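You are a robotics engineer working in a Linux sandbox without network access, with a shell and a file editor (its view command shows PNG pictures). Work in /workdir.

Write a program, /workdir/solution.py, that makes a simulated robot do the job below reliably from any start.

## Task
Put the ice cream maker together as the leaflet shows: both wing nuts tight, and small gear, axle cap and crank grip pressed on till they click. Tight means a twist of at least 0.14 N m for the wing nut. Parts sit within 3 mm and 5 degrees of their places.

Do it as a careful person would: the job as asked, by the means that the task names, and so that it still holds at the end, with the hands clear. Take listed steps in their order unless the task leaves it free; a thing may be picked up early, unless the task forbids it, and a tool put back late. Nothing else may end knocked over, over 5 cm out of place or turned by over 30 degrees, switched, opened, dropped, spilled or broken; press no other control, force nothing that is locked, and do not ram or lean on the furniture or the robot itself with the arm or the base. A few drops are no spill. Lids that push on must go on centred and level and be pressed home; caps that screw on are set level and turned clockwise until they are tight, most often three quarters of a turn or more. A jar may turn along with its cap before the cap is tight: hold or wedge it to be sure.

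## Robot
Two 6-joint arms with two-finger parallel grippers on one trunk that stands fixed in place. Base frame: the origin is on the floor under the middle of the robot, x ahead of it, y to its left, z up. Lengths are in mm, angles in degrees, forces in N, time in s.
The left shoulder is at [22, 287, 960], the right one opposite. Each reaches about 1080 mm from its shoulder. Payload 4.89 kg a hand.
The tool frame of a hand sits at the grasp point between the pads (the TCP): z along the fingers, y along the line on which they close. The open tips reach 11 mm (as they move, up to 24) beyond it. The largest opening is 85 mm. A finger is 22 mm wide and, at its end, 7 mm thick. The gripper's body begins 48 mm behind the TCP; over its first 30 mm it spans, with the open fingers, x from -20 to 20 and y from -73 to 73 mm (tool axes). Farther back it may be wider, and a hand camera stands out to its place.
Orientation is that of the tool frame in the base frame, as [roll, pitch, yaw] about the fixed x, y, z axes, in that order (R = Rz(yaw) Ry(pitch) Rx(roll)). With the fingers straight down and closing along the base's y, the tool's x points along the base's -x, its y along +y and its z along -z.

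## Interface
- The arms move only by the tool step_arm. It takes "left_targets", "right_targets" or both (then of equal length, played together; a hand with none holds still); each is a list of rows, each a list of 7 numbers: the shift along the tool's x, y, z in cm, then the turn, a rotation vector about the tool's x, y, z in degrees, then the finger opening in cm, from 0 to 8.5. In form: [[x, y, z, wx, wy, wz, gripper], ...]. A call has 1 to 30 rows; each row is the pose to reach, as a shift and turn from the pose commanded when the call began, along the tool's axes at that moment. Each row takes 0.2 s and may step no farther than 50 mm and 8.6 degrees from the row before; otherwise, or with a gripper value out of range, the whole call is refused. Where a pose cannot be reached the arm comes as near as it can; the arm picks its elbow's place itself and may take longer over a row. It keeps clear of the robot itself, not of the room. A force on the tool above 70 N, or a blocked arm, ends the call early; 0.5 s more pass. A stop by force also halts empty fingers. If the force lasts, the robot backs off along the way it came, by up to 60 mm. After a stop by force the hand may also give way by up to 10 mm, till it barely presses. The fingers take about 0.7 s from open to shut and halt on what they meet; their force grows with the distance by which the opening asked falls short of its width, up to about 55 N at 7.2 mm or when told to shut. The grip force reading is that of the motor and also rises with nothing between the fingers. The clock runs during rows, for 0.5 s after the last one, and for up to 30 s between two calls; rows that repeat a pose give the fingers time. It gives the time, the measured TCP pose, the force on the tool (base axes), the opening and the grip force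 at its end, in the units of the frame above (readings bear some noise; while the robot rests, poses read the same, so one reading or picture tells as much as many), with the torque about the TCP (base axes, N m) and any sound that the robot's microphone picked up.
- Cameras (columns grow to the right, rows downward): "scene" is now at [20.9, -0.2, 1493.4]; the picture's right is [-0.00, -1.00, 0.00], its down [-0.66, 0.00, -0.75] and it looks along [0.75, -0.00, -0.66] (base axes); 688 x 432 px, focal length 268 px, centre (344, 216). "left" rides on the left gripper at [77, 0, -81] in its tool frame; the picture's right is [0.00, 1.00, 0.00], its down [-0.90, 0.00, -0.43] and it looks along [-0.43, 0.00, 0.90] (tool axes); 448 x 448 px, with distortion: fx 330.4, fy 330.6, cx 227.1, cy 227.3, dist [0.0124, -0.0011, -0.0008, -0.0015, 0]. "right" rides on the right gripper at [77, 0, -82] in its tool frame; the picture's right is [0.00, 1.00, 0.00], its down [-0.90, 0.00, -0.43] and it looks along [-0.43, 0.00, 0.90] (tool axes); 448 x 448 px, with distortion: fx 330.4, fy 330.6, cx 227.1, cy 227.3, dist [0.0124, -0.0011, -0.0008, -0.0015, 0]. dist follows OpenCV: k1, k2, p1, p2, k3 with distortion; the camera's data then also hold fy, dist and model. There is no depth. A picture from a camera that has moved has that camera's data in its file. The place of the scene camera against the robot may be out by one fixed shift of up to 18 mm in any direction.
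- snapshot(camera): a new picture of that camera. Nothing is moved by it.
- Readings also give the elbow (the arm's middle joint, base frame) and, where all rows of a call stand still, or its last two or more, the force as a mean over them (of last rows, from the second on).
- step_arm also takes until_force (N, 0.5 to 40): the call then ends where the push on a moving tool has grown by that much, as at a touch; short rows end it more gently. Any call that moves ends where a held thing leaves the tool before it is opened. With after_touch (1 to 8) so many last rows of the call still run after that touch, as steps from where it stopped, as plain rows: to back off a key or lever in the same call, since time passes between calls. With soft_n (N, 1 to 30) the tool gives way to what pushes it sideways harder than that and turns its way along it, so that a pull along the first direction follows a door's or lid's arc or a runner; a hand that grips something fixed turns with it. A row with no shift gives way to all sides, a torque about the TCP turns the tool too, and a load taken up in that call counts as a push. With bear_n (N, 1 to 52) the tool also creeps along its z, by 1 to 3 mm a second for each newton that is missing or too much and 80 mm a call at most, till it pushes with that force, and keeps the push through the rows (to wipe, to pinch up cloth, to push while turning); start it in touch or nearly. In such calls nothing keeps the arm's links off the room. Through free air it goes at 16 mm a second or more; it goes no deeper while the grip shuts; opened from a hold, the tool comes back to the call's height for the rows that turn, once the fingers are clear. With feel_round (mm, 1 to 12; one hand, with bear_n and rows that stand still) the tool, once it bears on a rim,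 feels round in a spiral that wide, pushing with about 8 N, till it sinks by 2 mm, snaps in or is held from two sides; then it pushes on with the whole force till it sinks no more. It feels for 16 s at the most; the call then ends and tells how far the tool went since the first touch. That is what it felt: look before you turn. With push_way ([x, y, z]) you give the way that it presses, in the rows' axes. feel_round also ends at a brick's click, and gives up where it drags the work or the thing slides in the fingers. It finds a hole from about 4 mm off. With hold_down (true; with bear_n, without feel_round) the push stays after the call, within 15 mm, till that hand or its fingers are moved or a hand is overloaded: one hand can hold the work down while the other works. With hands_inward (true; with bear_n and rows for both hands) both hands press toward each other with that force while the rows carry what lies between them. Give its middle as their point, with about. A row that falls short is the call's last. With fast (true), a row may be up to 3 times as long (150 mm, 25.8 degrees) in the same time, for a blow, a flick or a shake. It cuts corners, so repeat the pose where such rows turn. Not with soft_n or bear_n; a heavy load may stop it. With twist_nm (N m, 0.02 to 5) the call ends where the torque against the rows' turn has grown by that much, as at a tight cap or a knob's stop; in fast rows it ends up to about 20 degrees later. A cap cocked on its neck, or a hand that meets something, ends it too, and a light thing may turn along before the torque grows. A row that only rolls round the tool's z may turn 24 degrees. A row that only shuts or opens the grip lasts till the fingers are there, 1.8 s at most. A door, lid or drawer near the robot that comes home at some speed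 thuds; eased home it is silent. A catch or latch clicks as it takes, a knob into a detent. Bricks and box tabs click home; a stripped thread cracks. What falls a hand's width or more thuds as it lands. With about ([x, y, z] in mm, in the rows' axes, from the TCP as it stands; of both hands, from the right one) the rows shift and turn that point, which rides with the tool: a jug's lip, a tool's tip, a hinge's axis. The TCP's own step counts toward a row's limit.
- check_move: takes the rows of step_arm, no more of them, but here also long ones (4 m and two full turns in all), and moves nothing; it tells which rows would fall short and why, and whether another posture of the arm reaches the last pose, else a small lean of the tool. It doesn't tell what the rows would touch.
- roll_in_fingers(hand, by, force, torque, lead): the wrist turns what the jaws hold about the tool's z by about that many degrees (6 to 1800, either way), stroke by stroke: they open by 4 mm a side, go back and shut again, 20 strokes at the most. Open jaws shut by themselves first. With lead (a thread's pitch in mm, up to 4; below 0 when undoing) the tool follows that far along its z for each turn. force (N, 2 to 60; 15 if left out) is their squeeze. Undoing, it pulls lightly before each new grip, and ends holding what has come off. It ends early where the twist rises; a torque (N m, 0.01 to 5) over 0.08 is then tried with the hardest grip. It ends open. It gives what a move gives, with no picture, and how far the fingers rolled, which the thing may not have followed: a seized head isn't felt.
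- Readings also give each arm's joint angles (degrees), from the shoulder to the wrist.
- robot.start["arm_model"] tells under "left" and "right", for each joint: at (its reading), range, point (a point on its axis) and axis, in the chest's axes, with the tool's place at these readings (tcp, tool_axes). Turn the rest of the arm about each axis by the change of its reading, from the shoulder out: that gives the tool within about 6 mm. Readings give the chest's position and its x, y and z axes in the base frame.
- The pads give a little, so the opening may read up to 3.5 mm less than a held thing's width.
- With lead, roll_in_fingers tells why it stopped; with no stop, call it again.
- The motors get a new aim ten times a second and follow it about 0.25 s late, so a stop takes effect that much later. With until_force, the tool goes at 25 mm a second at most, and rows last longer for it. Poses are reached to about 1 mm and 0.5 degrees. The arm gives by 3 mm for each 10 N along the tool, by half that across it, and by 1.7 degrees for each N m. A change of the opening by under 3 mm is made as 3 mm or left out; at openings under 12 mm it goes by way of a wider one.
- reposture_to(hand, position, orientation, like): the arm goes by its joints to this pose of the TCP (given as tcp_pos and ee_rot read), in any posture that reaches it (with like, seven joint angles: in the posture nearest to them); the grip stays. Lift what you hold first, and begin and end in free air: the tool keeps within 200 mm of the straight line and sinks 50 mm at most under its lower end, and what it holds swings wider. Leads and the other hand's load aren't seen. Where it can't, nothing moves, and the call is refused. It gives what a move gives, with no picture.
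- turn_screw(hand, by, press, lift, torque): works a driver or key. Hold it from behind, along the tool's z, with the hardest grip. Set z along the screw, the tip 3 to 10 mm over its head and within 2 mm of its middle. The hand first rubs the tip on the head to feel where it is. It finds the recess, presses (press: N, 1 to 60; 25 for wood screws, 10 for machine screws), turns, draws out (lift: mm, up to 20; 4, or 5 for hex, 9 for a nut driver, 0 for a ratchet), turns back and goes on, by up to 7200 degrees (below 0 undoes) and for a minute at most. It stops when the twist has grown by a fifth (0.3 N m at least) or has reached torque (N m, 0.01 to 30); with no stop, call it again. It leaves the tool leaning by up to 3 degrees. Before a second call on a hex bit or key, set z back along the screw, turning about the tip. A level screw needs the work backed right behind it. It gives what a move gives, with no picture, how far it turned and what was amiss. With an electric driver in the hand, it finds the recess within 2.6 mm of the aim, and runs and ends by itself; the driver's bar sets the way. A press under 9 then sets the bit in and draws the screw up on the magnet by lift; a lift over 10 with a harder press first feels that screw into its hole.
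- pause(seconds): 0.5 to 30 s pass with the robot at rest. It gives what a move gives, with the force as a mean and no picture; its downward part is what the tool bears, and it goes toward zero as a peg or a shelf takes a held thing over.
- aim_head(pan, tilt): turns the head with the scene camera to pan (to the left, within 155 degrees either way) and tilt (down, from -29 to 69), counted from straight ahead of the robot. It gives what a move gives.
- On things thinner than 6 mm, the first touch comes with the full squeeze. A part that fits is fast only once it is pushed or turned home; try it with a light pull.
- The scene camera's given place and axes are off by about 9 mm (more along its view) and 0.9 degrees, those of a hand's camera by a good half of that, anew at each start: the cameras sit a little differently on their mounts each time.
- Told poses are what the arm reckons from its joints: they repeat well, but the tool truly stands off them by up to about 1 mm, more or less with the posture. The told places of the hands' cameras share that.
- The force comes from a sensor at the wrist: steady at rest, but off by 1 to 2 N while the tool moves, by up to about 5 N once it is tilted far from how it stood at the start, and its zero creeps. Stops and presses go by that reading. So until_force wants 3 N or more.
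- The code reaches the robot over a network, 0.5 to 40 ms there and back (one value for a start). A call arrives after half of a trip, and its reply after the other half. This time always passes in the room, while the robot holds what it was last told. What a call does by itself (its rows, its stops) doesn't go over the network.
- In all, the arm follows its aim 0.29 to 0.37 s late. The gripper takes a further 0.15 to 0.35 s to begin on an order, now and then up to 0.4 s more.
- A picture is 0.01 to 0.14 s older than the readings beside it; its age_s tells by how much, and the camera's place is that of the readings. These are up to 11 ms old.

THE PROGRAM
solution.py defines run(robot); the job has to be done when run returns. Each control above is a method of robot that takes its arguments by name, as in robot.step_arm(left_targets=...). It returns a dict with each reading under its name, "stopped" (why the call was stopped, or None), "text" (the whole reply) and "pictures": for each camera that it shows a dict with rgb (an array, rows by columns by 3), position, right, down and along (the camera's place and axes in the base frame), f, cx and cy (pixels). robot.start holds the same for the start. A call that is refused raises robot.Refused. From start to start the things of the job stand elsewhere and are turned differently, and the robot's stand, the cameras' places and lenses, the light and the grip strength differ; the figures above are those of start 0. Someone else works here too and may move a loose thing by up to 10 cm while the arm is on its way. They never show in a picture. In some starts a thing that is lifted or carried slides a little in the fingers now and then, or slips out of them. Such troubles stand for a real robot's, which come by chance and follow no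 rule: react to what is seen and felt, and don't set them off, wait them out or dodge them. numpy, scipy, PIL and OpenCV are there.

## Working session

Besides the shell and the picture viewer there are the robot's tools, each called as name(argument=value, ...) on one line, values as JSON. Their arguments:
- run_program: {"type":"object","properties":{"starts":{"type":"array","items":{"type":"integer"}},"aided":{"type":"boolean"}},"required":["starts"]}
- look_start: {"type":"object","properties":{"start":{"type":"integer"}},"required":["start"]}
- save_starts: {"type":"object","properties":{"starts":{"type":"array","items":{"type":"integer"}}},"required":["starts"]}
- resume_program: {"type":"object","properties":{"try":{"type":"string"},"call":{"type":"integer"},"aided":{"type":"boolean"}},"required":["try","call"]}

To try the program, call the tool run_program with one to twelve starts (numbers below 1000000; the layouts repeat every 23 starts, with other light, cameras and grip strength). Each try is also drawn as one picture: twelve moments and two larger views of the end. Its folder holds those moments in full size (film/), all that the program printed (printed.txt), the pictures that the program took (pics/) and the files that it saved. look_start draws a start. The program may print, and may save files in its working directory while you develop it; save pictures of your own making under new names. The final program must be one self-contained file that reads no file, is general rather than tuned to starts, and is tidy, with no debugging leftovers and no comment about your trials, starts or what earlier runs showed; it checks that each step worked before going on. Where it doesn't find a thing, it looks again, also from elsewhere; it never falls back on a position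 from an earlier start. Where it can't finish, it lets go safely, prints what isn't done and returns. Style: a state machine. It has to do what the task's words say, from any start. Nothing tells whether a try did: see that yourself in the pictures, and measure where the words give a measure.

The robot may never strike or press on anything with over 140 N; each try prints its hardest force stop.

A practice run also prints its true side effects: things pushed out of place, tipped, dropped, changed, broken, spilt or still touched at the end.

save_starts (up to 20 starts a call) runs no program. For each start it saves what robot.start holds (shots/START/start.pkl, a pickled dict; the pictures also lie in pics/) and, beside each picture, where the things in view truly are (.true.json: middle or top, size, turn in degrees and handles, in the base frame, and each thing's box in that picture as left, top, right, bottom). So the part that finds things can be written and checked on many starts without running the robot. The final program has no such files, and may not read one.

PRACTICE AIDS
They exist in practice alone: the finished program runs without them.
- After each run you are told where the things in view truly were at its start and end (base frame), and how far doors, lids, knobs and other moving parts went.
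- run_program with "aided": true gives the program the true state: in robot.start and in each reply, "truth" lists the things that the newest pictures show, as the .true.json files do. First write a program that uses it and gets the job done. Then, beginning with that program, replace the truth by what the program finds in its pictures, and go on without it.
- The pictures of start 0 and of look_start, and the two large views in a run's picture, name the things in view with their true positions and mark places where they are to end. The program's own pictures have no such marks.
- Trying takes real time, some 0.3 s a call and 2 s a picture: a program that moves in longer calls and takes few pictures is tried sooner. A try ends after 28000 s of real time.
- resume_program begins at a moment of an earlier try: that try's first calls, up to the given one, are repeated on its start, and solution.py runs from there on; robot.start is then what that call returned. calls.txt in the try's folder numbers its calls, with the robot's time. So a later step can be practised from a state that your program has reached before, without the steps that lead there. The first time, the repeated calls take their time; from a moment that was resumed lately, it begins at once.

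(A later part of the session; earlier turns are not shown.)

View /tmp/n.png

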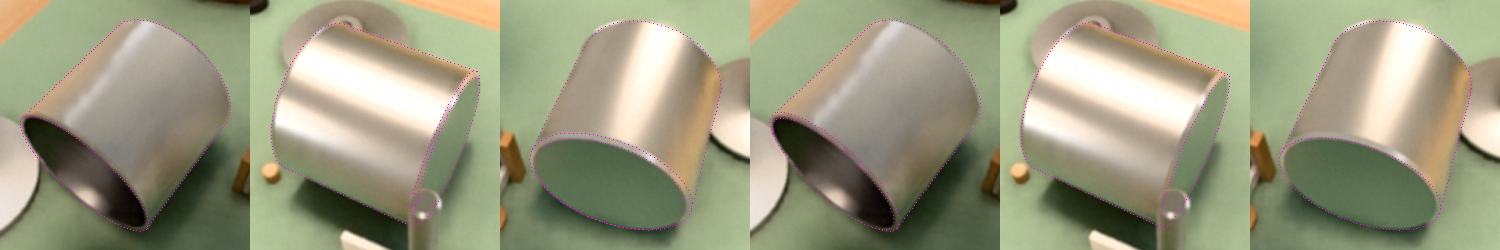

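```bash
cd /workdir && ls src dev dev/keep && wc -l src/*
```

```text
dev:
98_stress.py
ba.py
base0.py
build.py
c.sh
collect.py
data.py
drops.py
dry.py
ed.py
exp.py
g1.py
g2.py
g3.py
geo.py
head.py
keep
lg.sh
lib0.py
m.png
m1.png
m2.png
mock.py
mont.py
notes.py
ns.py
replay.py
resurvey.py
show.py
stats.py
t_board.py
t_drop.py
t_find.py
t_head.py
t_leaf.py
t_nut.py
t_plan.py
t_surveys.py
t_why.py
tl.sh
truth.py
x0.py

dev/keep:
src_028
src_032

src:
00_head.py
05_dev.py
10_geometry.py
20_shapes.py
25_parts.py
30_vision.py
40_finding.py
55_arms.py
60_space.py
70_planning.py
80_handling.py
90_assembly.py
99_dev.py
    16 src/00_head.py
     7 src/05_dev.py
   150 src/10_geometry.py
    83 src/20_shapes.py
    61 src/25_parts.py
   228 src/30_vision.py
   366 src/40_finding.py
   197 src/55_arms.py
    90 src/60_space.py
   186 src/70_planning.py
   107 src/80_handling.py
   539 src/90_assembly.py
    15 src/99_dev.py
  2045 total
```

```bash
cd /workdir && cat src/90_assembly.py
```

```text
# ---------------------------------------------------------------- the state machine

MOST_SETBACKS = 12  # for each step
TIGHT, FORK_SHUT, FORK_OPEN = 0.24, 17.0, 44.0
MOST_PECKS = 13
BRIDGE_TWISTS = [0, 0.8, -0.8]
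MESH_TWISTS = [0, *[side * 1.1 * k for k in range(1, 7) for side in (1, -1)]]


def likeliest(spots, misses):
    """Which of some spots about a hole's supposed middle is likeliest to be over it, after the misses."""
    holes = lattice((4, 4, 0), 0.25)

    def chances(points):
        return 0.9 / (1 + np.linalg.norm(np.reshape(points, (-1, 1, 3))[..., :2] - holes[:, :2], axis=2) ** 6)

    return np.argmax(chances(spots) @ ((1 + dot(holes, holes)) ** -2 * np.prod(1 - chances(misses), axis=0)))


class Assembly:
    """Each state is a method that returns the next one; trouble of any kind leads to recover."""

    def __init__(self, robot):
        self.robot, self.crew = robot, Crew(robot)
        self.link, self.scene = self.crew.link, None
        self.step, self.thing, self.hop, self.arm = None, None, None, None
        self.sureness, self.spin, self.helper, self.onward = 0.0, 0.0, None, None
        self.setbacks, self.hops, self.surveys, self.misses = Counter(), Counter(), 0, 0

    def run(self):
        state = self.find_table
        while state:
            log('==', state.__name__, self.step and self.step.title, 'call', CALLS[0], 'time', self.link.readings['time'])  #DEV
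            try:
                state = state()
            except Exception as trouble:
                log('!! TROUBLE', repr(trouble), '' if isinstance(trouble, Trouble) else __import__('traceback').format_exc())  #DEV
                print(f'Setback ({self.title()}): {trouble}')
                self.setbacks[self.title()] += 1
                self.onward, spare = getattr(trouble, 'onward', None), self.tries_left() + 3
                state = self.recover if spare > 0 else self.give_up if spare == 0 else self.report

    def title(self):
        return self.step.title if self.step else 'survey'

    def tries_left(self):
        return MOST_SETBACKS - self.setbacks[self.title()]

    # ---- finding

    def find_table(self):
        """Finds the board roughly with the head's camera."""
        picture = self.robot.start['pictures']['scene']
        for pan in (0, 25, -25, None):
            middle, share = spot_board(View(picture, told_pose(picture)))
            if share > 0.45:
                self.scene = self.crew.scene = Scene(frame(middle))
                return self.survey
            if pan is not None:
                self.robot.aim_head(pan=pan, tilt=42)
                picture = self.link.snapshot('scene')
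        return self.report

    def overview(self):
        """Pictures of the whole board; the first ones also serve to calibrate the hands' cameras."""
        views = []
        for arm in self.crew.arms:
            self.arm = arm
            some = self.crew.survey(arm, (0, 25, -25)[self.surveys % 3])
            if not self.surveys:
                arm.correction = calibrate(some)
                for view in some:
                    view.pose = told_pose(view.picture) @ arm.correction
            views += some
        self.surveys += 1
        self.scene.refit_board(views)
        return views

    def least_merit(self):
        """A doubtful find of a lost part counts only once a whole search has shown nothing better."""
        return SURE if self.thing and not self.misses else FOUND

    def survey(self):
        """Looks everywhere for the things that are missing."""
        views, scene = self.overview(), self.scene
        scene.search(views, scene.board[:3, 3], (300, 480), self.least_merit())
        if scene.tub.pose is None or self.step and self.wanted().pose is None:
            self.misses += 1
            raise Trouble('something is missing')
        scene.tub.pose = frame(scene.tub.pose[:3, 3], turn(UP, wrap(heading(scene.tub.pose[:3, 0]), 180)))
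        return self.choose

    def get_bearings(self):
        """Finds the board and the machine anew, as a thing may be gone because all was pushed aside."""
        self.scene.refit_machine(self.overview())
        return self.choose

    def undone(self):
        done = [thing.step for thing in self.scene.things if thing.fast] if self.scene else []
        return [step for step in STEPS if step not in done]

    def wanted(self):
        """The part for the step; of two, one in place comes first, then one begun with, then one that is found."""
        things = [t for t in self.scene.things if t.kind.name == self.step.name and t.step in (None, self.step)]
        return min(things, key=lambda t: (t.step is None, t is not self.thing, t.pose is None))

    def choose(self):
        """Takes up the first step of the leaflet that is not done."""
        if self.scene.tub.pose is None:
            return self.survey
        if not self.undone():
            return self.withdraw
        self.step = self.undone()[0]
        self.thing = self.wanted()
        if self.thing.step:
            return self.check
        return self.seek if self.thing.pose is None else self.look

    def seek(self):
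        """Looks for a lost part around its last place, from other sides each time, and then everywhere."""
        if self.thing.last_seen is not None:
            spot = np.append(self.thing.last_seen[:2], BOARD_TOP)
            views = self.crew.views_of(spot, 120, 3, best_lean=(22, 46, 10)[self.misses % 3])
            self.scene.search(views, spot, (150, 150), self.least_merit())
        return self.survey if self.wanted().pose is None else self.choose

    def look(self):
        """Finds the part's pose anew from close by."""
        thing = self.thing
        views = self.crew.views_of(thing.middle, thing.shape.radius, 2 + (len(thing.kind.rests) > 1), thing)
        self.scene.prepare(views, thing)
        fits = [one for ground in self.scene.grounds(thing) for one in (
            match(thing.kind, thing.middle, views, ground), settle_on(thing.kind, thing.pose, views, ground))]
        score, pose = max(fits, key=first)
        log('look', score, show(pose)); note('look', views, [(thing.shape, pose)]); truth(thing)  #DEV
        self.sureness = agreement(thing.shape, pose, views)
        if score < FOUND or self.sureness < (GLIMPSED if self.step.name in FAINT else SEEN):
            self.scene.doubt(thing)
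            raise Trouble('the part is not where it was', self.get_bearings)
        thing.pose, thing.last_seen, self.misses = pose, None, 0
        return self.plan

    # ---- taking and leaving

    def rest(self):
        """How high the part's foot rests in the machine before it is fastened."""
        return self.step.seat[2] + self.step.proud

    def seat(self):
        """Where the part's foot belongs; the place of the crank grip turns with the wheel."""
        pose = self.scene.tub.pose @ frame(self.step.seat)
        if self.step.name == 'grip':
            pose[:2, 3] = apply(self.scene.built('wheel').pose, (PIN_X, 0, 10))[:2]
        return pose

    def goals(self):
        """The poses in which the part may rest there."""
        return np.array([self.seat() @ frame(UP * self.step.proud, turn(UP, spin)) for spin in self.spins()])

    def spins(self):
        return range(0, 360, self.step.name != 'nut' and self.thing.kind.period or 15)

    def headroom(self):
        """How high over that rest the part is brought: just over its first gate, but clear of the studs."""
        return max(HOVER, self.step.gates[0][1] + 8) - self.rest()

    def plan(self):
        self.hop = plan_hop(self.crew.space(self.thing), self.crew.arms, self.thing, self.goals(), self.headroom() + 15)
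        self.hops[self.step.title] += 1
        log('plan', describe(self.thing), self.hop.price, self.hop.arm.name, 'w', self.hop.width, 'lean', tilt_of(self.hop.start @ self.hop.grasp @ frame(rotation=UPSIDE_DOWN)), 'to', self.hop.landing and show(self.hop.landing[0]))  #DEV
        if not np.isfinite(self.hop.price) or self.hops[self.step.title] > 2 * MOST_SETBACKS:
            self.scene.doubt(self.thing)
            raise Trouble('no grasp suits the part')
        self.arm, self.thing.pose = self.hop.arm, self.hop.start
        return self.pick

    def pick(self):
        arm, thing, hop = self.arm, self.thing, self.hop
        self.crew.travel(arm, backed(thing.pose @ hop.grasp, READY), hop.width + SPARE)
        view = arm.photograph()
        self.scene.prepare([view], thing)
        score, pose = track(thing.shape, thing.pose, [view], (2, 2, 0.15, 0.7, 0.7, 2), lattice((8, 8, 0), 1))
        log('ready', score, 'of', self.sureness, show(inverse(thing.pose) @ pose)); note('ready', [view], [(thing.shape, pose)]); truth(thing)  #DEV
        if score < 0.5 * self.sureness:
            raise Trouble('the part has moved')
        thing.pose, tool = pose, pose @ hop.grasp
        thing.failed_grasps.append(tool)
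        if max(gap(arm.aim, backed(tool, READY))) > 2:
            arm.move(backed(tool, READY))
        if arm.creep(tool, 5, 4.5) > 3:
            raise Trouble('the fingers met something')
        if not self.link.readings['stopped']:
            arm.settle(tool)
        arm.grip(0)
        held = inverse(arm.pose) @ thing.pose
        jaws = held @ hop.grasp
        held = shifted(turned(held, swing(jaws[:3, 1], (0, 1, 0)), jaws[:3, 3]), (0, -jaws[1, 3], 0))
        thing.pose, thing.held, self.link.sounds = None, held, []
        self.make_sure_of_load()
        if arm.shift(UP * 14, 5, until_force=15):
            raise Trouble('the part is caught')
        self.make_sure_of_load()
        return self.set_down if hop.landing else self.line_up

    def holding(self):
        return 0.4 * self.hop.width < self.arm.width < self.hop.width + 6

    def make_sure_of_load(self):
        if not self.holding():
            raise Trouble('the part is not in the hand')

    def let_go(self):
        """Opens the hand and draws it back; the part stays where it is."""
        arm, thing = self.arm, self.thing
        thing.pose, thing.held = arm.pose @ thing.held, None
        arm.grip(max(self.hop.width, arm.width) + SPARE)
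        arm.move(arm.in_reach(backed(arm.aim, READY)), 15)

    def set_down(self):
        """Leaves the part on the mat, where a better grasp can be had."""
        arm, thing, space = self.arm, self.thing, self.crew.space()
        start, landing = self.hop.start, self.hop.landing
        ways = [landing] if landing else [(start, start), *landings(space, thing.kind, start[:3, :3])]
        tools = np.array([alike(way[0], thing.kind.period) @ inverse(thing.held) for way in ways])
        prices = tool_prices(space, [arm], tools.reshape(-1, 4, 4), self.hop.width, 'leave')[0]
        prices += [(way[0][2, 3] - BOARD_TOP) / 10 for way in ways for _ in tools[0]]
        way, spin = np.unravel_index(np.argmin(prices), tools.shape[:2])
        tool = tools[way, spin]
        self.crew.travel(arm, shifted(tool, UP * 22))
        self.make_sure_of_load()
        arm.creep(shifted(tool, UP * -3), 2.5, 4)
        log('set down', show(arm.pose @ thing.held))  #DEV
        self.let_go()
        thing.pose = ways[way][1]
        return self.choose if self.tries_left() > 0 else self.withdraw

    # ---- building in

    def sight(self, base):
        """Refits the part in the hand, the machine and the part of it that comes next from a new picture."""
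        self.make_sure_of_load()
        view = self.arm.photograph()
        if self.scene.refit_held(self.thing, view) < GLIMPSED and self.step.name not in FAINT:
            raise Trouble('the part sits badly in the hand')
        self.scene.refit_machine([view])
        if base is not self.scene.tub:
            self.scene.refit_part(base, [view])

    def line_up(self):
        """Holds the part over its place, turned as suits the arm best."""
        for again in range(3):
            tools = self.goals() @ inverse(self.thing.held)
            prices = tool_prices(self.crew.space(), [self.arm], tools, self.hop.width, 'build', self.headroom())[0]
            prices += [gap(tool, self.arm.pose)[1] / (30 if again else 300) for tool in tools]
            if not np.isfinite(prices.min()):
                raise Trouble('this grasp does not suit the machine')
            self.spin, hover = self.spins()[np.argmin(prices)], shifted(tools[np.argmin(prices)], UP * self.headroom())
            if again and max(gap(self.arm.pose, hover)) < 5:
                break
            self.crew.travel(self.arm, hover)
            self.sight(self.scene.built(self.step.gates[0][0]))
        return self.insert

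    def foot(self):
        """The height of the foot of the part in the hand over the tub's."""
        return (self.arm.pose @ self.thing.held - self.scene.tub.pose)[2, 3]

    def centred(self, base, height, twist=0):
        """The pose of the part with its foot at a height, centred on a part of the machine."""
        tub, spin = self.scene.tub.pose, self.spin + twist
        if self.step.name == 'wheel':
            spin -= wrap(heading(self.scene.built('gear').pose[:3, 0]) - heading(tub[:3, 0]), 36) * 10 / 28
        if base.kind.name == 'gear':
            spot = (self.arm.pose @ self.thing.held)[:3, 3]
        else:
            spot = apply(base.pose, np.subtract((*self.step.seat[:2], height), base.step.seat if base.step else 0))
        return frame((*spot[:2], tub[2, 3] + height), tub[:3, :3] @ turn(UP, spin))

    def pass_gate(self, base, height, floor):
        """Lowers the part through a gate; where it lands on a rim, it tries the spots around."""
        arm, thing, misses, meshing = self.arm, self.thing, [], base.kind.name == 'gear'
        through, bottom = height - min(4.5, 0.55 * (height - floor)), floor - 4 * (floor < self.rest() + 1)
        twists = MESH_TWISTS if meshing else BRIDGE_TWISTS if self.step.name == 'bridge' else [0]
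        if self.foot() > height + 14:
            if arm.creep(self.centred(base, height + 7) @ inverse(thing.held), 5, 5) > 4:
                raise Trouble('the part met something on its way down')
            self.sight(base)
        for attempt, twist in zip(range(MOST_PECKS), itertools.cycle(twists)):
            if self.foot() < through:
                return
            if attempt in (2, 6) and not meshing:
                arm.shift(UP * 4, 4)
                self.sight(base)
            goal = self.centred(base, max(self.foot(), height + 2.5), twist)
            if gap(goal, arm.pose @ thing.held)[1] > (1 if len(twists) == 1 else 0.45):
                arm.move(goal @ inverse(thing.held))
            off = (arm.pose @ thing.held - goal)[:3, 3]
            steps = lattice((3, 3, 0), 1) * (not meshing) - off.round() * (1, 1, 0)
            tried = [(tool @ thing.held - goal)[:3, 3] for tool, other in misses if other == twist]
            arm.peck(steps[likeliest(off + steps, tried)], max(-off[2].round(), 0), self.foot() - bottom, 4)
            log('peck', attempt, 'off', (arm.pose @ thing.held - goal)[:2, 3], 'foot', self.foot(), 'gate', height)  #DEV
            self.make_sure_of_load()
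            misses.append((arm.pose, twist))
            if self.foot() > through and not meshing:
                arm.shift(UP * (through - 2 - self.foot()), 1.5, until_force=10)
                log('  push', (arm.pose @ thing.held - goal)[:2, 3], 'foot', self.foot())  #DEV
        if self.foot() > through:
            raise Trouble('the part finds no way in')

    def insert(self):
        gates, rest = self.step.gates, self.rest()
        for (name, height), floor in zip(gates, [height + 6 for _, height in gates[1:]] + [rest]):
            self.pass_gate(self.scene.built(name), height, floor)
        if self.foot() > rest + 1.5 or not self.link.readings['stopped']:
            self.arm.shift(UP * (rest - 8 - self.foot()), 2, until_force=6)
        log('seated', self.foot(), 'of', rest)  #DEV
        self.make_sure_of_load()
        self.let_go()
        self.note_in_place(self.thing.pose)
        return self.check

    def note_in_place(self, pose):
        self.thing.pose = upright(frame((*pose[:2, 3], self.scene.tub.pose[2, 3] + self.rest()), pose[:3, :3]))
        self.thing.step, self.thing.last_seen, self.thing.failed_grasps = self.step, None, []

    # ---- fastening

    def steady(self):
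        """Has the hand that is farther from the nut hold the bridge's other end, lest the tub turn along."""
        side, pose = -np.sign(self.step.seat[1]), self.scene.built('bridge').pose
        helper = self.arm = self.crew.arms[int(side < 0)]
        tools = pose @ frame(rotation=turn(UP, 90 - 90 * side)) @ BRIDGE_END.poses
        prices = tool_prices(self.crew.space(), [helper], tools, BRIDGE_END.width + 8, 'take')[0] + BRIDGE_END.prices
        if not np.isfinite(prices.min()):
            raise Trouble('no hand gets there')
        tool = tools[np.argmin(prices)]
        log('steady', helper.name, 'price', prices.min(), show(inverse(self.scene.tub.pose) @ tool))  #DEV
        self.crew.travel(helper, backed(tool, READY), BRIDGE_END.width + SPARE)
        self.helper = helper
        if helper.creep(tool, 5, 4.5) > 3:
            raise Trouble('the fingers met something')
        helper.settle(tool)
        helper.grip(BRIDGE_END.width - 5)
        if helper.width < BRIDGE_END.width - 4:
            raise Trouble('the bridge is not in the hand')
        helper.grip(helper.width - 0.5)
        self.arm = self.crew.other(helper)
        return self.screw

    def release_bridge(self):
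        helper, self.helper = self.helper, None
        if helper:
            helper.grip(BRIDGE_END.width + SPARE)
            helper.move(helper.in_reach(backed(helper.aim, READY)), 15)

    def fork_point(self):
        return apply(self.scene.built('bridge').pose, (*self.step.seat[:2], 15))

    def screw(self):
        """Turns the nut down by half turns: with the fingers as a loose fork about its wings, at last in a grip."""
        arm, nut = self.arm, self.thing
        forks = np.array([backed(frame(rotation=tool_axes(heading(self.fork_point() - arm.base), lean)), 22)
                          for lean in range(17)])
        fork = forks[np.argmin(np.minimum(arm.strain(frame(self.fork_point()) @ forks), 99) + 80 * forks[:, 2, 2])]
        start = (heading(nut.pose[:3, 0] @ fork[:3, :3]) + 125) % 180 - 125

        def over_wings(height):
            return arm.in_reach(frame(self.fork_point() + UP * height) @ fork @ frame(rotation=turn(UP, start)))

        def rolled():
            return heading(arm.pose[:3, 0] @ fork[:3, :3])

        self.crew.go(arm, over_wings(35), FORK_OPEN)
        view = arm.photograph()
        self.scene.refit_machine([view])
        self.scene.refit_part(self.scene.built('bridge'), [view])
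        arm.move(over_wings(22), rest=0)
        if arm.creep(over_wings(0), 4, 5) > 3:
            raise Trouble('the fingers met something')
        arm.settle(over_wings(0))
        loose_strokes, twist = min(2 * (nut.pose[2, 3] - self.seat()[2, 3]) - 3, 10), 0
        log('screw lean', tilt_of(fork @ frame(rotation=UPSIDE_DOWN)), 'loose', loose_strokes)  #DEV
        for stroke in range(17):
            slack = arm.reading('ft_torque')[2]
            arm.opening, pace, end = (FORK_SHUT, 23.9, 95) if stroke < loose_strokes else (0, 9.5, 85)
            while rolled() < end - 5 and not twist:
                if not arm.roll(end - rolled(), pace, twist_nm=0.1):
                    break
                twist = self.tighten(slack)
            log('stroke', stroke, 'angle', rolled(), 'twist', twist)  #DEV
            arm.opening = FORK_OPEN
            if twist:
                break
            arm.roll(-95 - end, 23.9)
        arm.grip(FORK_OPEN)
        arm.shift(UP * 35, 15)
        self.release_bridge()
        nut.fast = twist > TIGHT
        if not nut.fast:
            raise Trouble('the nut is not tight')
        print(f'The {self.step.title} is tight: {twist:.2f} N m.')
        return self.check

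    def tighten(self, slack):
        """Turns on in small steps and gives the twist that the nut has borne, or 0 if it still runs freely."""
        self.arm.opening = 0
        for step in range(13):
            self.arm.roll(3.5, 4)
            twist = self.arm.reading('ft_torque')[2] - slack
            if twist > TIGHT:
                return twist
            if step > 5 and twist < 0.085:
                break
        return 0

    def press(self):
        """Presses on the part's top with the edge of the fingers, harder and harder, till it clicks."""
        thing, opening = self.thing, 14.0 * (self.step.name == 'gear')
        top = apply(thing.pose, (0, 0, thing.shape.vertices[:, 2].max()))
        edges = [frame(-axes @ (9.5 * np.sign(lean), 0, fingertip(opening)), axes)
                 for lean in range(-52, 53, 8) if abs(lean) > 8 for axes in [tool_axes(way, lean) for way in ROUND]]
        tools = frame(top + UP * 2) @ np.array(edges)
        prices = tool_prices(self.crew.space(thing), self.crew.arms, tools, opening - SPARE, 'take')
        prices += [[gap(tool, arm.pose)[1] / 200 + (arm is not self.arm) for tool in tools] for arm in self.crew.arms]
        if not np.isfinite(prices.min()):
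            raise Trouble('no hand gets there')
        hand, best = np.unravel_index(np.argmin(prices), prices.shape)
        touch, arm = shifted(edges[best], top), self.crew.arms[hand]
        self.arm = arm
        self.crew.travel(arm, shifted(touch, UP * 30), opening)
        arm.move(shifted(touch, UP * 8))
        slack = arm.reading('wrist_force')
        arm.move(shifted(touch, UP * -4), 1.5, until_force=3.5)
        for force in np.linspace(0, self.step.press, 11)[1:]:
            if self.link.heard('snap') or (touch - arm.pose)[2, 3] > self.step.proud + 5:
                break
            arm.bear(self.thrust() * force - (arm.reading('wrist_force') - slack))
        arm.shift(UP * 50, 15)
        if not self.link.heard('snap'):
            raise Trouble('the part did not click')
        return self.check

    def thrust(self):
        """The way a pressed part pushes back; the grip is pressed toward the axle lest it lever the cap off."""
        if self.step.name != 'grip':
            return UP
        return UP + 0.35 * self.scene.built('wheel').pose[:3, 0]

    # ---- checking

    def heed_sounds(self):
        """A click tells that the part is fast, and a pop that the axle cap is no longer."""
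        if self.step.press and self.link.heard('snap'):
            self.thing.fast = True
        if self.link.heard('pop') and self.step.name == 'grip':
            self.scene.built('cap').fast = False
        self.link.sounds = []

    def find_in_machine(self, views):
        """The agreement and the pose of the part at its seat, where it may also sit high or cocked."""
        shape, seat = self.thing.shape, frame(self.seat()[:3, 3], upright(self.thing.pose)[:3, :3])
        turns = set(np.linspace(-0.5, 0.5, 13)[1:] * (self.thing.kind.period % 360))
        self.scene.prepare(views, self.thing)
        score, pose = track(shape, seat, views, (1, 1, 0.5, 1, 1, 3), lattice((3, 3, 6), 1) + UP * 6,
                            spun(seat, UP, turns, seat[:3, 3]))
        if score < 0.4 and not self.thing.fast:
            angles = np.arange(1, 4) * min(15, 300 / shape.radius)
            cocked = [one for axis in circle(1, 8) for one in spun(seat, (*axis, 0), angles, apply(seat, shape.middle))]
            score, pose = track(shape, pose, views, (1, 1, 1, 1, 1, 3), lattice((6, 6, 6), 1.5) + UP * 6, cocked,
                                (0.1, 0.1))
        return score, pose

    def check(self):
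        """Looks whether the part sits where it should, and has it fastened if it is not fast yet."""
        thing, step = self.thing, self.step
        self.heed_sounds()
        views = self.crew.views_of(thing.middle, thing.shape.radius, 2, thing, arm=self.arm, best_lean=46)
        if not self.scene.refit_machine(views):
            raise Trouble('the machine is not where it was', self.get_bearings)
        score, pose = self.find_in_machine(views)
        off = (pose - self.seat())[:3, 3]
        log('check', score, 'off', off, 'tilt', tilt_of(pose), 'yaw', heading(pose[:3, 0])); note('check', views, [(thing.shape, pose)]); truth(thing)  #DEV
        if score > SEEN:
            thing.pose = pose
        if thing.fast:
            return self.choose
        if score < SEEN:
            thing.lose(self.seat()[:3, 3])
            raise Trouble('the part is not in the machine')
        if np.hypot(*off[:2]) > 3 or off[2] > step.proud + 2.5 or tilt_of(pose) > 5:
            thing.step, self.sureness = None, score
            raise Trouble('the part is out of place', self.plan)
        if step.name == 'bridge':
            thing.pose = self.scene.tub.pose @ BRIDGE_SEAT
        thing.fast = not step.proud
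        return self.choose if thing.fast else self.press if step.press else self.steady

    # ---- trouble and the end

    def recover(self):
        """Gets the hand clear, with its part set down safely, and starts the step again."""
        arm, thing, onward = self.arm, self.thing, self.onward or self.choose
        self.release_bridge()
        if thing and thing.held is not None:
            if self.holding():
                self.hop = self.hop._replace(landing=None)
                if not arm.shift(UP * 35, 5, until_force=15):
                    return self.set_down
                self.let_go()
            else:
                pose = arm.pose @ thing.held
                thing.lose(apply(pose, thing.shape.middle))
                if np.hypot(*(pose - self.goals()[0])[:2, 3]) < 12:
                    self.note_in_place(pose)
                    onward = self.check
                arm.grip(max(self.hop.width, arm.width) + SPARE)
        if arm and arm.pose[2, 3] < BOARD_TOP + 220:
            arm.move(arm.in_reach(backed(arm.pose, 40)), 10, until_force=15)
        return onward if self.tries_left() > 0 else self.withdraw

    def give_up(self):
        """When even recovering fails: lowers what the hand holds till it rests on something, and lets go."""
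        if self.thing and self.thing.held is not None:
            self.arm.shift(UP * (BOARD_TOP - self.arm.pose[2, 3]), 5, until_force=5)
            self.let_go()
        return self.withdraw

    def withdraw(self):
        self.crew.park(*self.crew.arms)
        return self.report

    def report(self):
        undone = ', '.join(step.title for step in self.undone())
        print(f'Not done: {undone}.' if undone else 'The ice cream maker is put together.')
        return None


def run(robot):
    Assembly(robot).run()
```

```bash
cd /workdir && cat src/70_planning.py src/25_parts.py
```

```text
# ---------------------------------------------------------------- planning grasps

DETOUR, HOVER = 3.0, 138.0

# Tool poses in a part's frame that meet the same width; only exact ones serve to build the part in.
Grasps = namedtuple('Grasps', 'poses prices width exact')
# One carrying of a part from a start: to a landing on the mat, or without one into the machine.
Hop = namedtuple('Hop', 'price arm start grasp width landing')


def pinches(spot, width, depths, most_lean=56, azimuths=(0,), asides=(-7, -4, 0, 4, 7), floor=-99, price=0, exact=True):
    """Grasps that have a spot of a part so deep behind the fingers' ends, and keep these over a floor."""
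    poses, prices, tip = [], [], fingertip(width)
    for azimuth, lean in itertools.product(azimuths, range(-most_lean, most_lean + 1, 8)):
        axes = tool_axes(azimuth, lean)
        for depth, aside in itertools.product(depths, asides):
            pose = frame(spot - axes @ (aside, 0, tip - depth), axes)
            if apply(pose, [(-11, 0, tip), (11, 0, tip)])[:, 2].min() > floor:
                poses.append(pose)
                prices.append(price + 3 / depth + (aside / 9) ** 2)
    return Grasps(np.array(poses), np.array(prices), width, exact)


def wing_pinches():
    """Grasps on the two edges of one wing of a lying nut."""
    across, _, along = turn((0, 1, 0), 25).T
    poses, prices = [], []
    for side, pitch, depth, flip in itertools.product((-1, 1), range(-8, 33, 8), (3, 4.5), (0, 180)):
        axes = np.c_[along, side * across, (0, side, 0)] @ turn((0, 1, 0), pitch)
        poses.append(frame(12.5 * along + 5.3 * across - axes @ (-11, 0, fingertip(9) - depth), axes @ turn(UP, flip)))
        prices.append(3 / depth + abs(pitch) / 20)
    return Grasps(np.array(poses), np.array(prices), 9.2, False)


def closings(points):
    """Where level jaws would hold points given in their axes: the tool's places, the widths and the prices."""
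    x, y, z = points.T
    sideways, ahead = (a.reshape(-1, 1) for a in np.meshgrid(np.linspace(x.min() - 5, x.max() + 5, 13),
                                                             z.min() + np.linspace(3, min(np.ptp(z), 38), 8)))
    inner, outer = ((abs(x - sideways) < 11 + margin) & (z < ahead + margin) for margin in (-1.5, 1.5))

    def ends(covered, values):
        return np.array([np.where(covered, sign * values, -99).max(axis=1) for sign in (1, -1)])

    both = ends(outer, y)
    widths = both.sum(axis=0)
    twist = np.max([widths - ends(outer, y + 0.06 * lever).sum(axis=0) for lever in (x, -x, z, -z)], axis=0) / 0.06
    good = ((both - ends(inner, y)).max(axis=0) < 0.7) & (widths > 5) & (widths < 70) & (twist < 0.22 * widths)
    places = np.c_[sideways, (both[0] - both[1]) / 2, ahead[:, 0] - fingertip(widths)][good]
    return places, widths[good], 3 + abs(places[:, 0]) / 15 + 5 * np.maximum(twist, 0)[good] / widths[good]


def improvised(space, arms, shape, pose):
    """Rough grasps that suit a part just as it lies."""
    skin = apply(pose, shape.skin(int(45 * shape.radius)))
    middle, found = skin.mean(axis=0), []
    for azimuth, lean, skew in itertools.product(range(0, 180, 10), range(-48, 49, 12), (-12, 0, 12)):
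        axes = tool_axes(azimuth, lean) @ turn((1, 0, 0), skew)
        for place, width, price in zip(*closings((skin - middle) @ axes)):
            found += [(frame(middle + axes @ place, axes * flip), price, 2 * np.ceil(width / 2))
                      for flip in ((1, 1, 1), (-1, -1, 1))]
    for width in sorted({width for _, _, width in found}):
        tools, prices = map(np.array, zip(*[(tool, price) for tool, price, met in found if met == width]))
        totals = prices + tool_prices(space, arms, tools, width, 'take').min(axis=0)
        best = np.argsort(totals)[:min(25, np.isfinite(totals).sum())]
        if len(best):
            yield Grasps(inverse(pose) @ tools[best], prices[best], width, False)


ROUND = range(0, 360, 15)
GRASPS = {
    'can': [pinches((0, 40.5, 78), 4.5, (12, 16), 32, asides=(0,), floor=0),
            pinches((0, 40.5, 78), 4.5, (10,), asides=(0,), price=3, exact=False)],
    'dasher': [pinches((0, 0, 110), 9.6, (7,), 48, ROUND[:12], (0,)),
               pinches((0, 0, 106), 9.6, (2, 3, 4), 72, price=2)],
    'cover': [pinches((0, 0, 17.5), 23.6, (2, 3, 4.5), floor=12)],
    'bridge': [pinches((AXLE_X, 0, 27), 9.4, (8,), 48, ROUND, (0,), 10.5),
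               *[pinches((0, y, 4.5), 28, (3, 5), 24, (-90, 90), price=0.5) for y in (-40, 40)],
               pinches((60, 0, 4.35), 26.5, (8,), 176, asides=(0,), price=3, exact=False)],
    'nut': [pinches((0, 0, 5), 14, (2, 3, 4), 32), wing_pinches(),
            pinches((0, 0, 14), 2.7, (2.5, 4), 16, floor=9.2, price=1),
            pinches((0, 0, 12.2), 33, (2, 3), 176, (90,), (-5, 0, 5), price=4, exact=False)],
    'bush': [pinches((0, 0, 12.5), 24, (2, 3, 4.5, 7), 176)],
    'spacer': [pinches((0, 0, 5), 24, (2, 3, 4), 120)],
    'gear': [pinches((0, 0, 5.5), 34.3, (2, 3, 4)), pinches((0, 0, 5), 35.5, (4,), 64, (90,), price=3, exact=False)],
    'wheel': [pinches((PIN_X, 0, 23), 7.8, (5, 8), 48, ROUND, (0,), 11.5)],
    'cap': [pinches((0, 0, 7.5), 18.2, (2, 3, 4.5, 6), 176)],
    'grip': [pinches((0, 0, 27), 22.6, (5, 8), 176)],
}

# Grasps on the left end of the bridge from outside, the lower the better.
BRIDGE_END = pinches((0, STUD_Y, 3), 53.4, (6,), 64, (-90,), (0,))
BRIDGE_END = BRIDGE_END._replace(prices=-5 * BRIDGE_END.poses[:, 2, 2] + 9 * (BRIDGE_END.poses[:, 1, 2] > 0))

# How a part may be let go on the mat, and how it then rests.
SET_DOWNS = {
    **{name: [(STANDING, STANDING)] for name in GRASPS},
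    **{name: [(STANDING, STANDING), (KINDS[name].rests[-1],) * 2] for name in ('bush', 'cap', 'grip')},
    'dasher': [(lying(90, 90), lying(90, 90))],
    'bridge': [(STANDING, STANDING), (turn((0, 1, 0), -42), STANDING)],
    'nut': [(STANDING, STANDING), (lying(24), STANDING), (lying(88), lying(90))],
}


def alike(pose, period):
    """The poses that differ from a pose by a turn about its axis; a round part's first has its x level."""
    start = 0 if period else heading(pose[2, :2]) + 90
    return np.array([pose @ frame(rotation=turn(UP, start + angle)) for angle in range(0, 360, period or 15)])


def posture_price(tools, building):
    """Upright hands with level jaws are best; for building in, the camera should look straight down."""
    lean, skew = np.degrees(np.arccos(np.clip(-tools[:, 2, 2], -1, 1))), tools[:, 2, 1]
    sight = unit(tools[:, :3, :3] @ (-77, 0, 105))[:, 2]
    return np.where(lean < 72, (lean / 60) ** 2 + 6 * skew ** 2 + building * 1.5 * (1 - sight ** 2), np.inf)


def tool_prices(space, arms, tools, width, purpose, lift=READY):
    """For each arm the prices of tool poses that are to take a part, to leave it or to build it in."""
    prices = np.tile(posture_price(tools, purpose == 'build'), (len(arms), 1))
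    alive = np.isfinite(prices[0])
    prices[:, alive] += [space.strain(arm, tools[alive], lift) for arm in arms]
    alive = np.isfinite(prices).any(axis=0)
    prices[:, alive] += space.crowding(tools[alive], width, 9 if purpose == 'leave' else 1.5)
    return prices


def grasp_prices(space, arms, families, poses, purpose, lift=READY):
    """For each arm, each of a part's alike poses and each grasp, the price of holding the part so."""
    tables = []
    for family in families:
        tools = (poses[:, None] @ family.poses).reshape(-1, 4, 4)
        prices = tool_prices(space, arms, tools, family.width, purpose, lift).reshape(len(arms), len(poses), -1)
        tables.append(prices + family.prices / 2 + (np.inf if purpose == 'build' and not family.exact else 0))
    return np.concatenate(tables, axis=2)


def landings(space, kind, rotation):
    """The ways to set a part down on the mat, each as its pose when let go and its pose at rest."""
    ways = [(let_go, rest) for let_go, rest in SET_DOWNS[kind.name]
            if abs(let_go - rotation)[2, 2] < abs(rest - rotation)[2, 2] + 0.05]
    rest = min(kind.rests, key=lambda rest: angle_between(rest[2], rotation[2]))
    if kind.name != 'dasher' and min(abs(let_go[2, 2] - rotation[2, 2]) for let_go, _ in ways) > 0.2:
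        level = turn(UP, -heading(rotation[:, 0])) @ rotation
        ways = [*ways, (level, swing(level @ rest[2], UP) @ level)]
    for spot, (let_go, rest) in itertools.product(space.free_spots(5), ways):
        for yawed in headings(kind, let_go, 30):
            way = [resting(kind.shape, turn_, spot, space.board[2, 3]) for turn_ in (yawed, yawed @ let_go.T @ rest)]
            if space.room.under(apply(way[0], kind.shape.skin(150))).min() > 8:
                yield way


def cheapest_hop(space, arms, thing, families, ways, goals, lift):
    """The first hop of the cheapest chain of hops over the given landings into the machine."""
    def prices(pose, purpose):
        return grasp_prices(space, arms, families, alike(pose, thing.kind.period), purpose)

    starts, take = alike(thing.pose, thing.kind.period), prices(thing.pose, 'take')
    poses = np.concatenate([family.poses for family in families])
    for failed in thing.failed_grasps:
        take += 2 * (abs((starts[:, None] @ poses - failed) / (0.2, 0.2, 0.2, 6)).max(axis=(2, 3)) < 1)
    ends = grasp_prices(space, arms, families, goals, 'build', lift).min(axis=1)[None]
    if ways:
        leave, retake = (np.array([prices(way[k], purpose).min(axis=1) for way in ways])
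                         for k, purpose in enumerate(('leave', 'take')))
        for _ in range(3):
            onward = (retake + ends.min(axis=0)).min(axis=(1, 2), keepdims=True)
            ends = np.concatenate([ends[:1], leave + DETOUR + onward])
    totals = take.min(axis=1) + ends
    end, arm, grasp = np.unravel_index(np.argmin(totals), totals.shape)
    start = starts[np.argmin(take[arm, :, grasp])]
    width = [family.width for family in families for _ in family.prices][grasp]
    return Hop(totals.min(), arms[arm], start, poses[grasp], width, ways[end - 1] if end else None)


def plan_hop(space, arms, thing, goals, lift):
    """How to carry a loose part next: straight in if that is easy, else by way of the mat."""
    families = GRASPS[thing.kind.name]
    hop = cheapest_hop(space, arms, thing, families, [], goals, lift)
    if hop.price > DETOUR + 2.5:
        ways = list(landings(space, thing.kind, thing.pose[:3, :3]))
        hop = cheapest_hop(space, arms, thing, families, ways, goals, lift)
        if hop.price > 5 * DETOUR:
            rough = improvised(space, arms, thing.shape, alike(thing.pose, thing.kind.period)[0])
            hop = cheapest_hop(space, arms, thing, [*families, *rough], ways, goals, lift)
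    return hop
# ---------------------------------------------------------------- the kinds of parts

# Colours as logarithms against the mat's: middle and spread of red - green, blue - green and green.
COLOURS = {
    'mat': ((0.0, 0.0, -0.1), (0.04, 0.04, 0.3)),
    'white': ((0.16, 0.11, 0.05), (0.04, 0.05, 0.28)),
    'dark': ((0.22, 0.04, -1.0), (0.07, 0.09, 0.4)),
    'wood': ((0.34, -0.1, 0.05), (0.05, 0.09, 0.13)),
    'tan': ((0.41, -0.26, -0.15), (0.04, 0.1, 0.17)),
    'yellow': ((0.28, -0.26, 0.08), (0.04, 0.13, 0.12)),
    'brass': ((0.33, -0.75, -0.35), (0.1, 0.28, 0.3)),
    'orange': ((0.9, -0.9, -1.1), (0.12, 0.4, 0.45)),
    'red': ((0.95, 0.08, -0.55), (0.3, 0.1, 0.5)),
    'teal': ((-0.45, 0.16, -0.1), (0.2, 0.06, 0.3)),
}

# A kind shows its colours best at level above the ground, and looks the same after a turn by period
# about its axis (0: after any turn). Its rests are the ways in which it can lie, as turns from standing;
# after a fall, it may also lie in one of its tumbles. Its mark is a detail that counts extra in a fit.
Kind = namedtuple('Kind', 'name shape colours level period rests tumbles mark', defaults=((), None))
STANDING, UPSIDE_DOWN = np.eye(3), turn((1, 0, 0), 180)


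def lying(tilt, roll=0):
    return turn((1, 0, 0), tilt) @ turn(UP, roll)


KINDS = {kind.name: kind for kind in [
    Kind('tub', TUB, ['orange'], 50, 180, [STANDING]),
    Kind('can', CAN, ['white', 'dark'], 78, 0, [STANDING], [lying(90)], CAN_MARK),
    Kind('dasher', DASHER, ['white'], 40, 180, [STANDING], [lying(90, 90)]),
    Kind('cover', COVER, ['white'], 7, 0, [STANDING]),
    Kind('bridge', BRIDGE, ['teal'], 14, 360, [STANDING], [turn((0, 1, 0), 42), turn((0, 1, 0), 200)], BRIDGE_MARK),
    Kind('wheel', WHEEL, ['red'], 8, 360, [STANDING], mark=WHEEL_MARK),
    Kind('gear', GEAR, ['yellow', 'brass'], 8, 36, [STANDING], [lying(90)]),
    Kind('bush', BUSH, ['yellow', 'brass'], 12, 0, [STANDING, UPSIDE_DOWN, lying(70), lying(90)]),
    Kind('spacer', SPACER, ['dark'], 8, 0, [STANDING, lying(90)]),
    Kind('cap', CAP, ['white'], 11, 0, [STANDING, lying(90)], [UPSIDE_DOWN]),
    Kind('grip', GRIP, ['wood', 'tan'], 15, 0, [STANDING, lying(86)]),
    Kind('nut', NUT, ['yellow', 'brass'], 7, 180,
         [STANDING, lying(90), lying(90, 17), lying(90, -17), lying(121), lying(148)], [UPSIDE_DOWN]),
]}

# The leaflet's steps. A part's seat is where its foot ends up in the tub's frame; before it is fastened
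# it stands proud of that. On the way down it passes gates: each is the part that it has to be centred
# on, and the height at which they meet. A press fit takes a force of up to press.
Step = namedtuple('Step', 'title name seat gates proud press', defaults=(0, 0))
STEPS = [
    Step('cream can', 'can', (0, 0, 12), [('tub', 20)]),
    Step('dasher', 'dasher', (0, 0, 15), [('can', 90), ('can', 20)]),
    Step('can cover', 'cover', (0, 0, 84), [('dasher', 136), ('can', 90)]),
    Step('gear bridge', 'bridge', (0, 0, 108), [('tub', 130)]),
    Step('left wing nut', 'nut', (0, STUD_Y, 117), [('bridge', 130)], 6),
    Step('right wing nut', 'nut', (0, -STUD_Y, 117), [('bridge', 130)], 6),
    Step('flanged bush', 'bush', (0, 0, 109.5), [('dasher', 136), ('bridge', 116.7)]),
    Step('wheel spacer', 'spacer', (AXLE_X, 0, 117), [('bridge', 147)]),
    Step('small gear', 'gear', (0, 0, 126), [('bridge', 136)], 1, 62),
    Step('crank wheel', 'wheel', (AXLE_X, 0, 126), [('bridge', 147), ('gear', 136)]),
    Step('axle cap', 'cap', (AXLE_X, 0, 137), [('bridge', 147)], 1, 54),
    Step('crank grip', 'grip', (AXLE_X + PIN_X, 0, 136), [('wheel', 156)], 3, 32),
]
```

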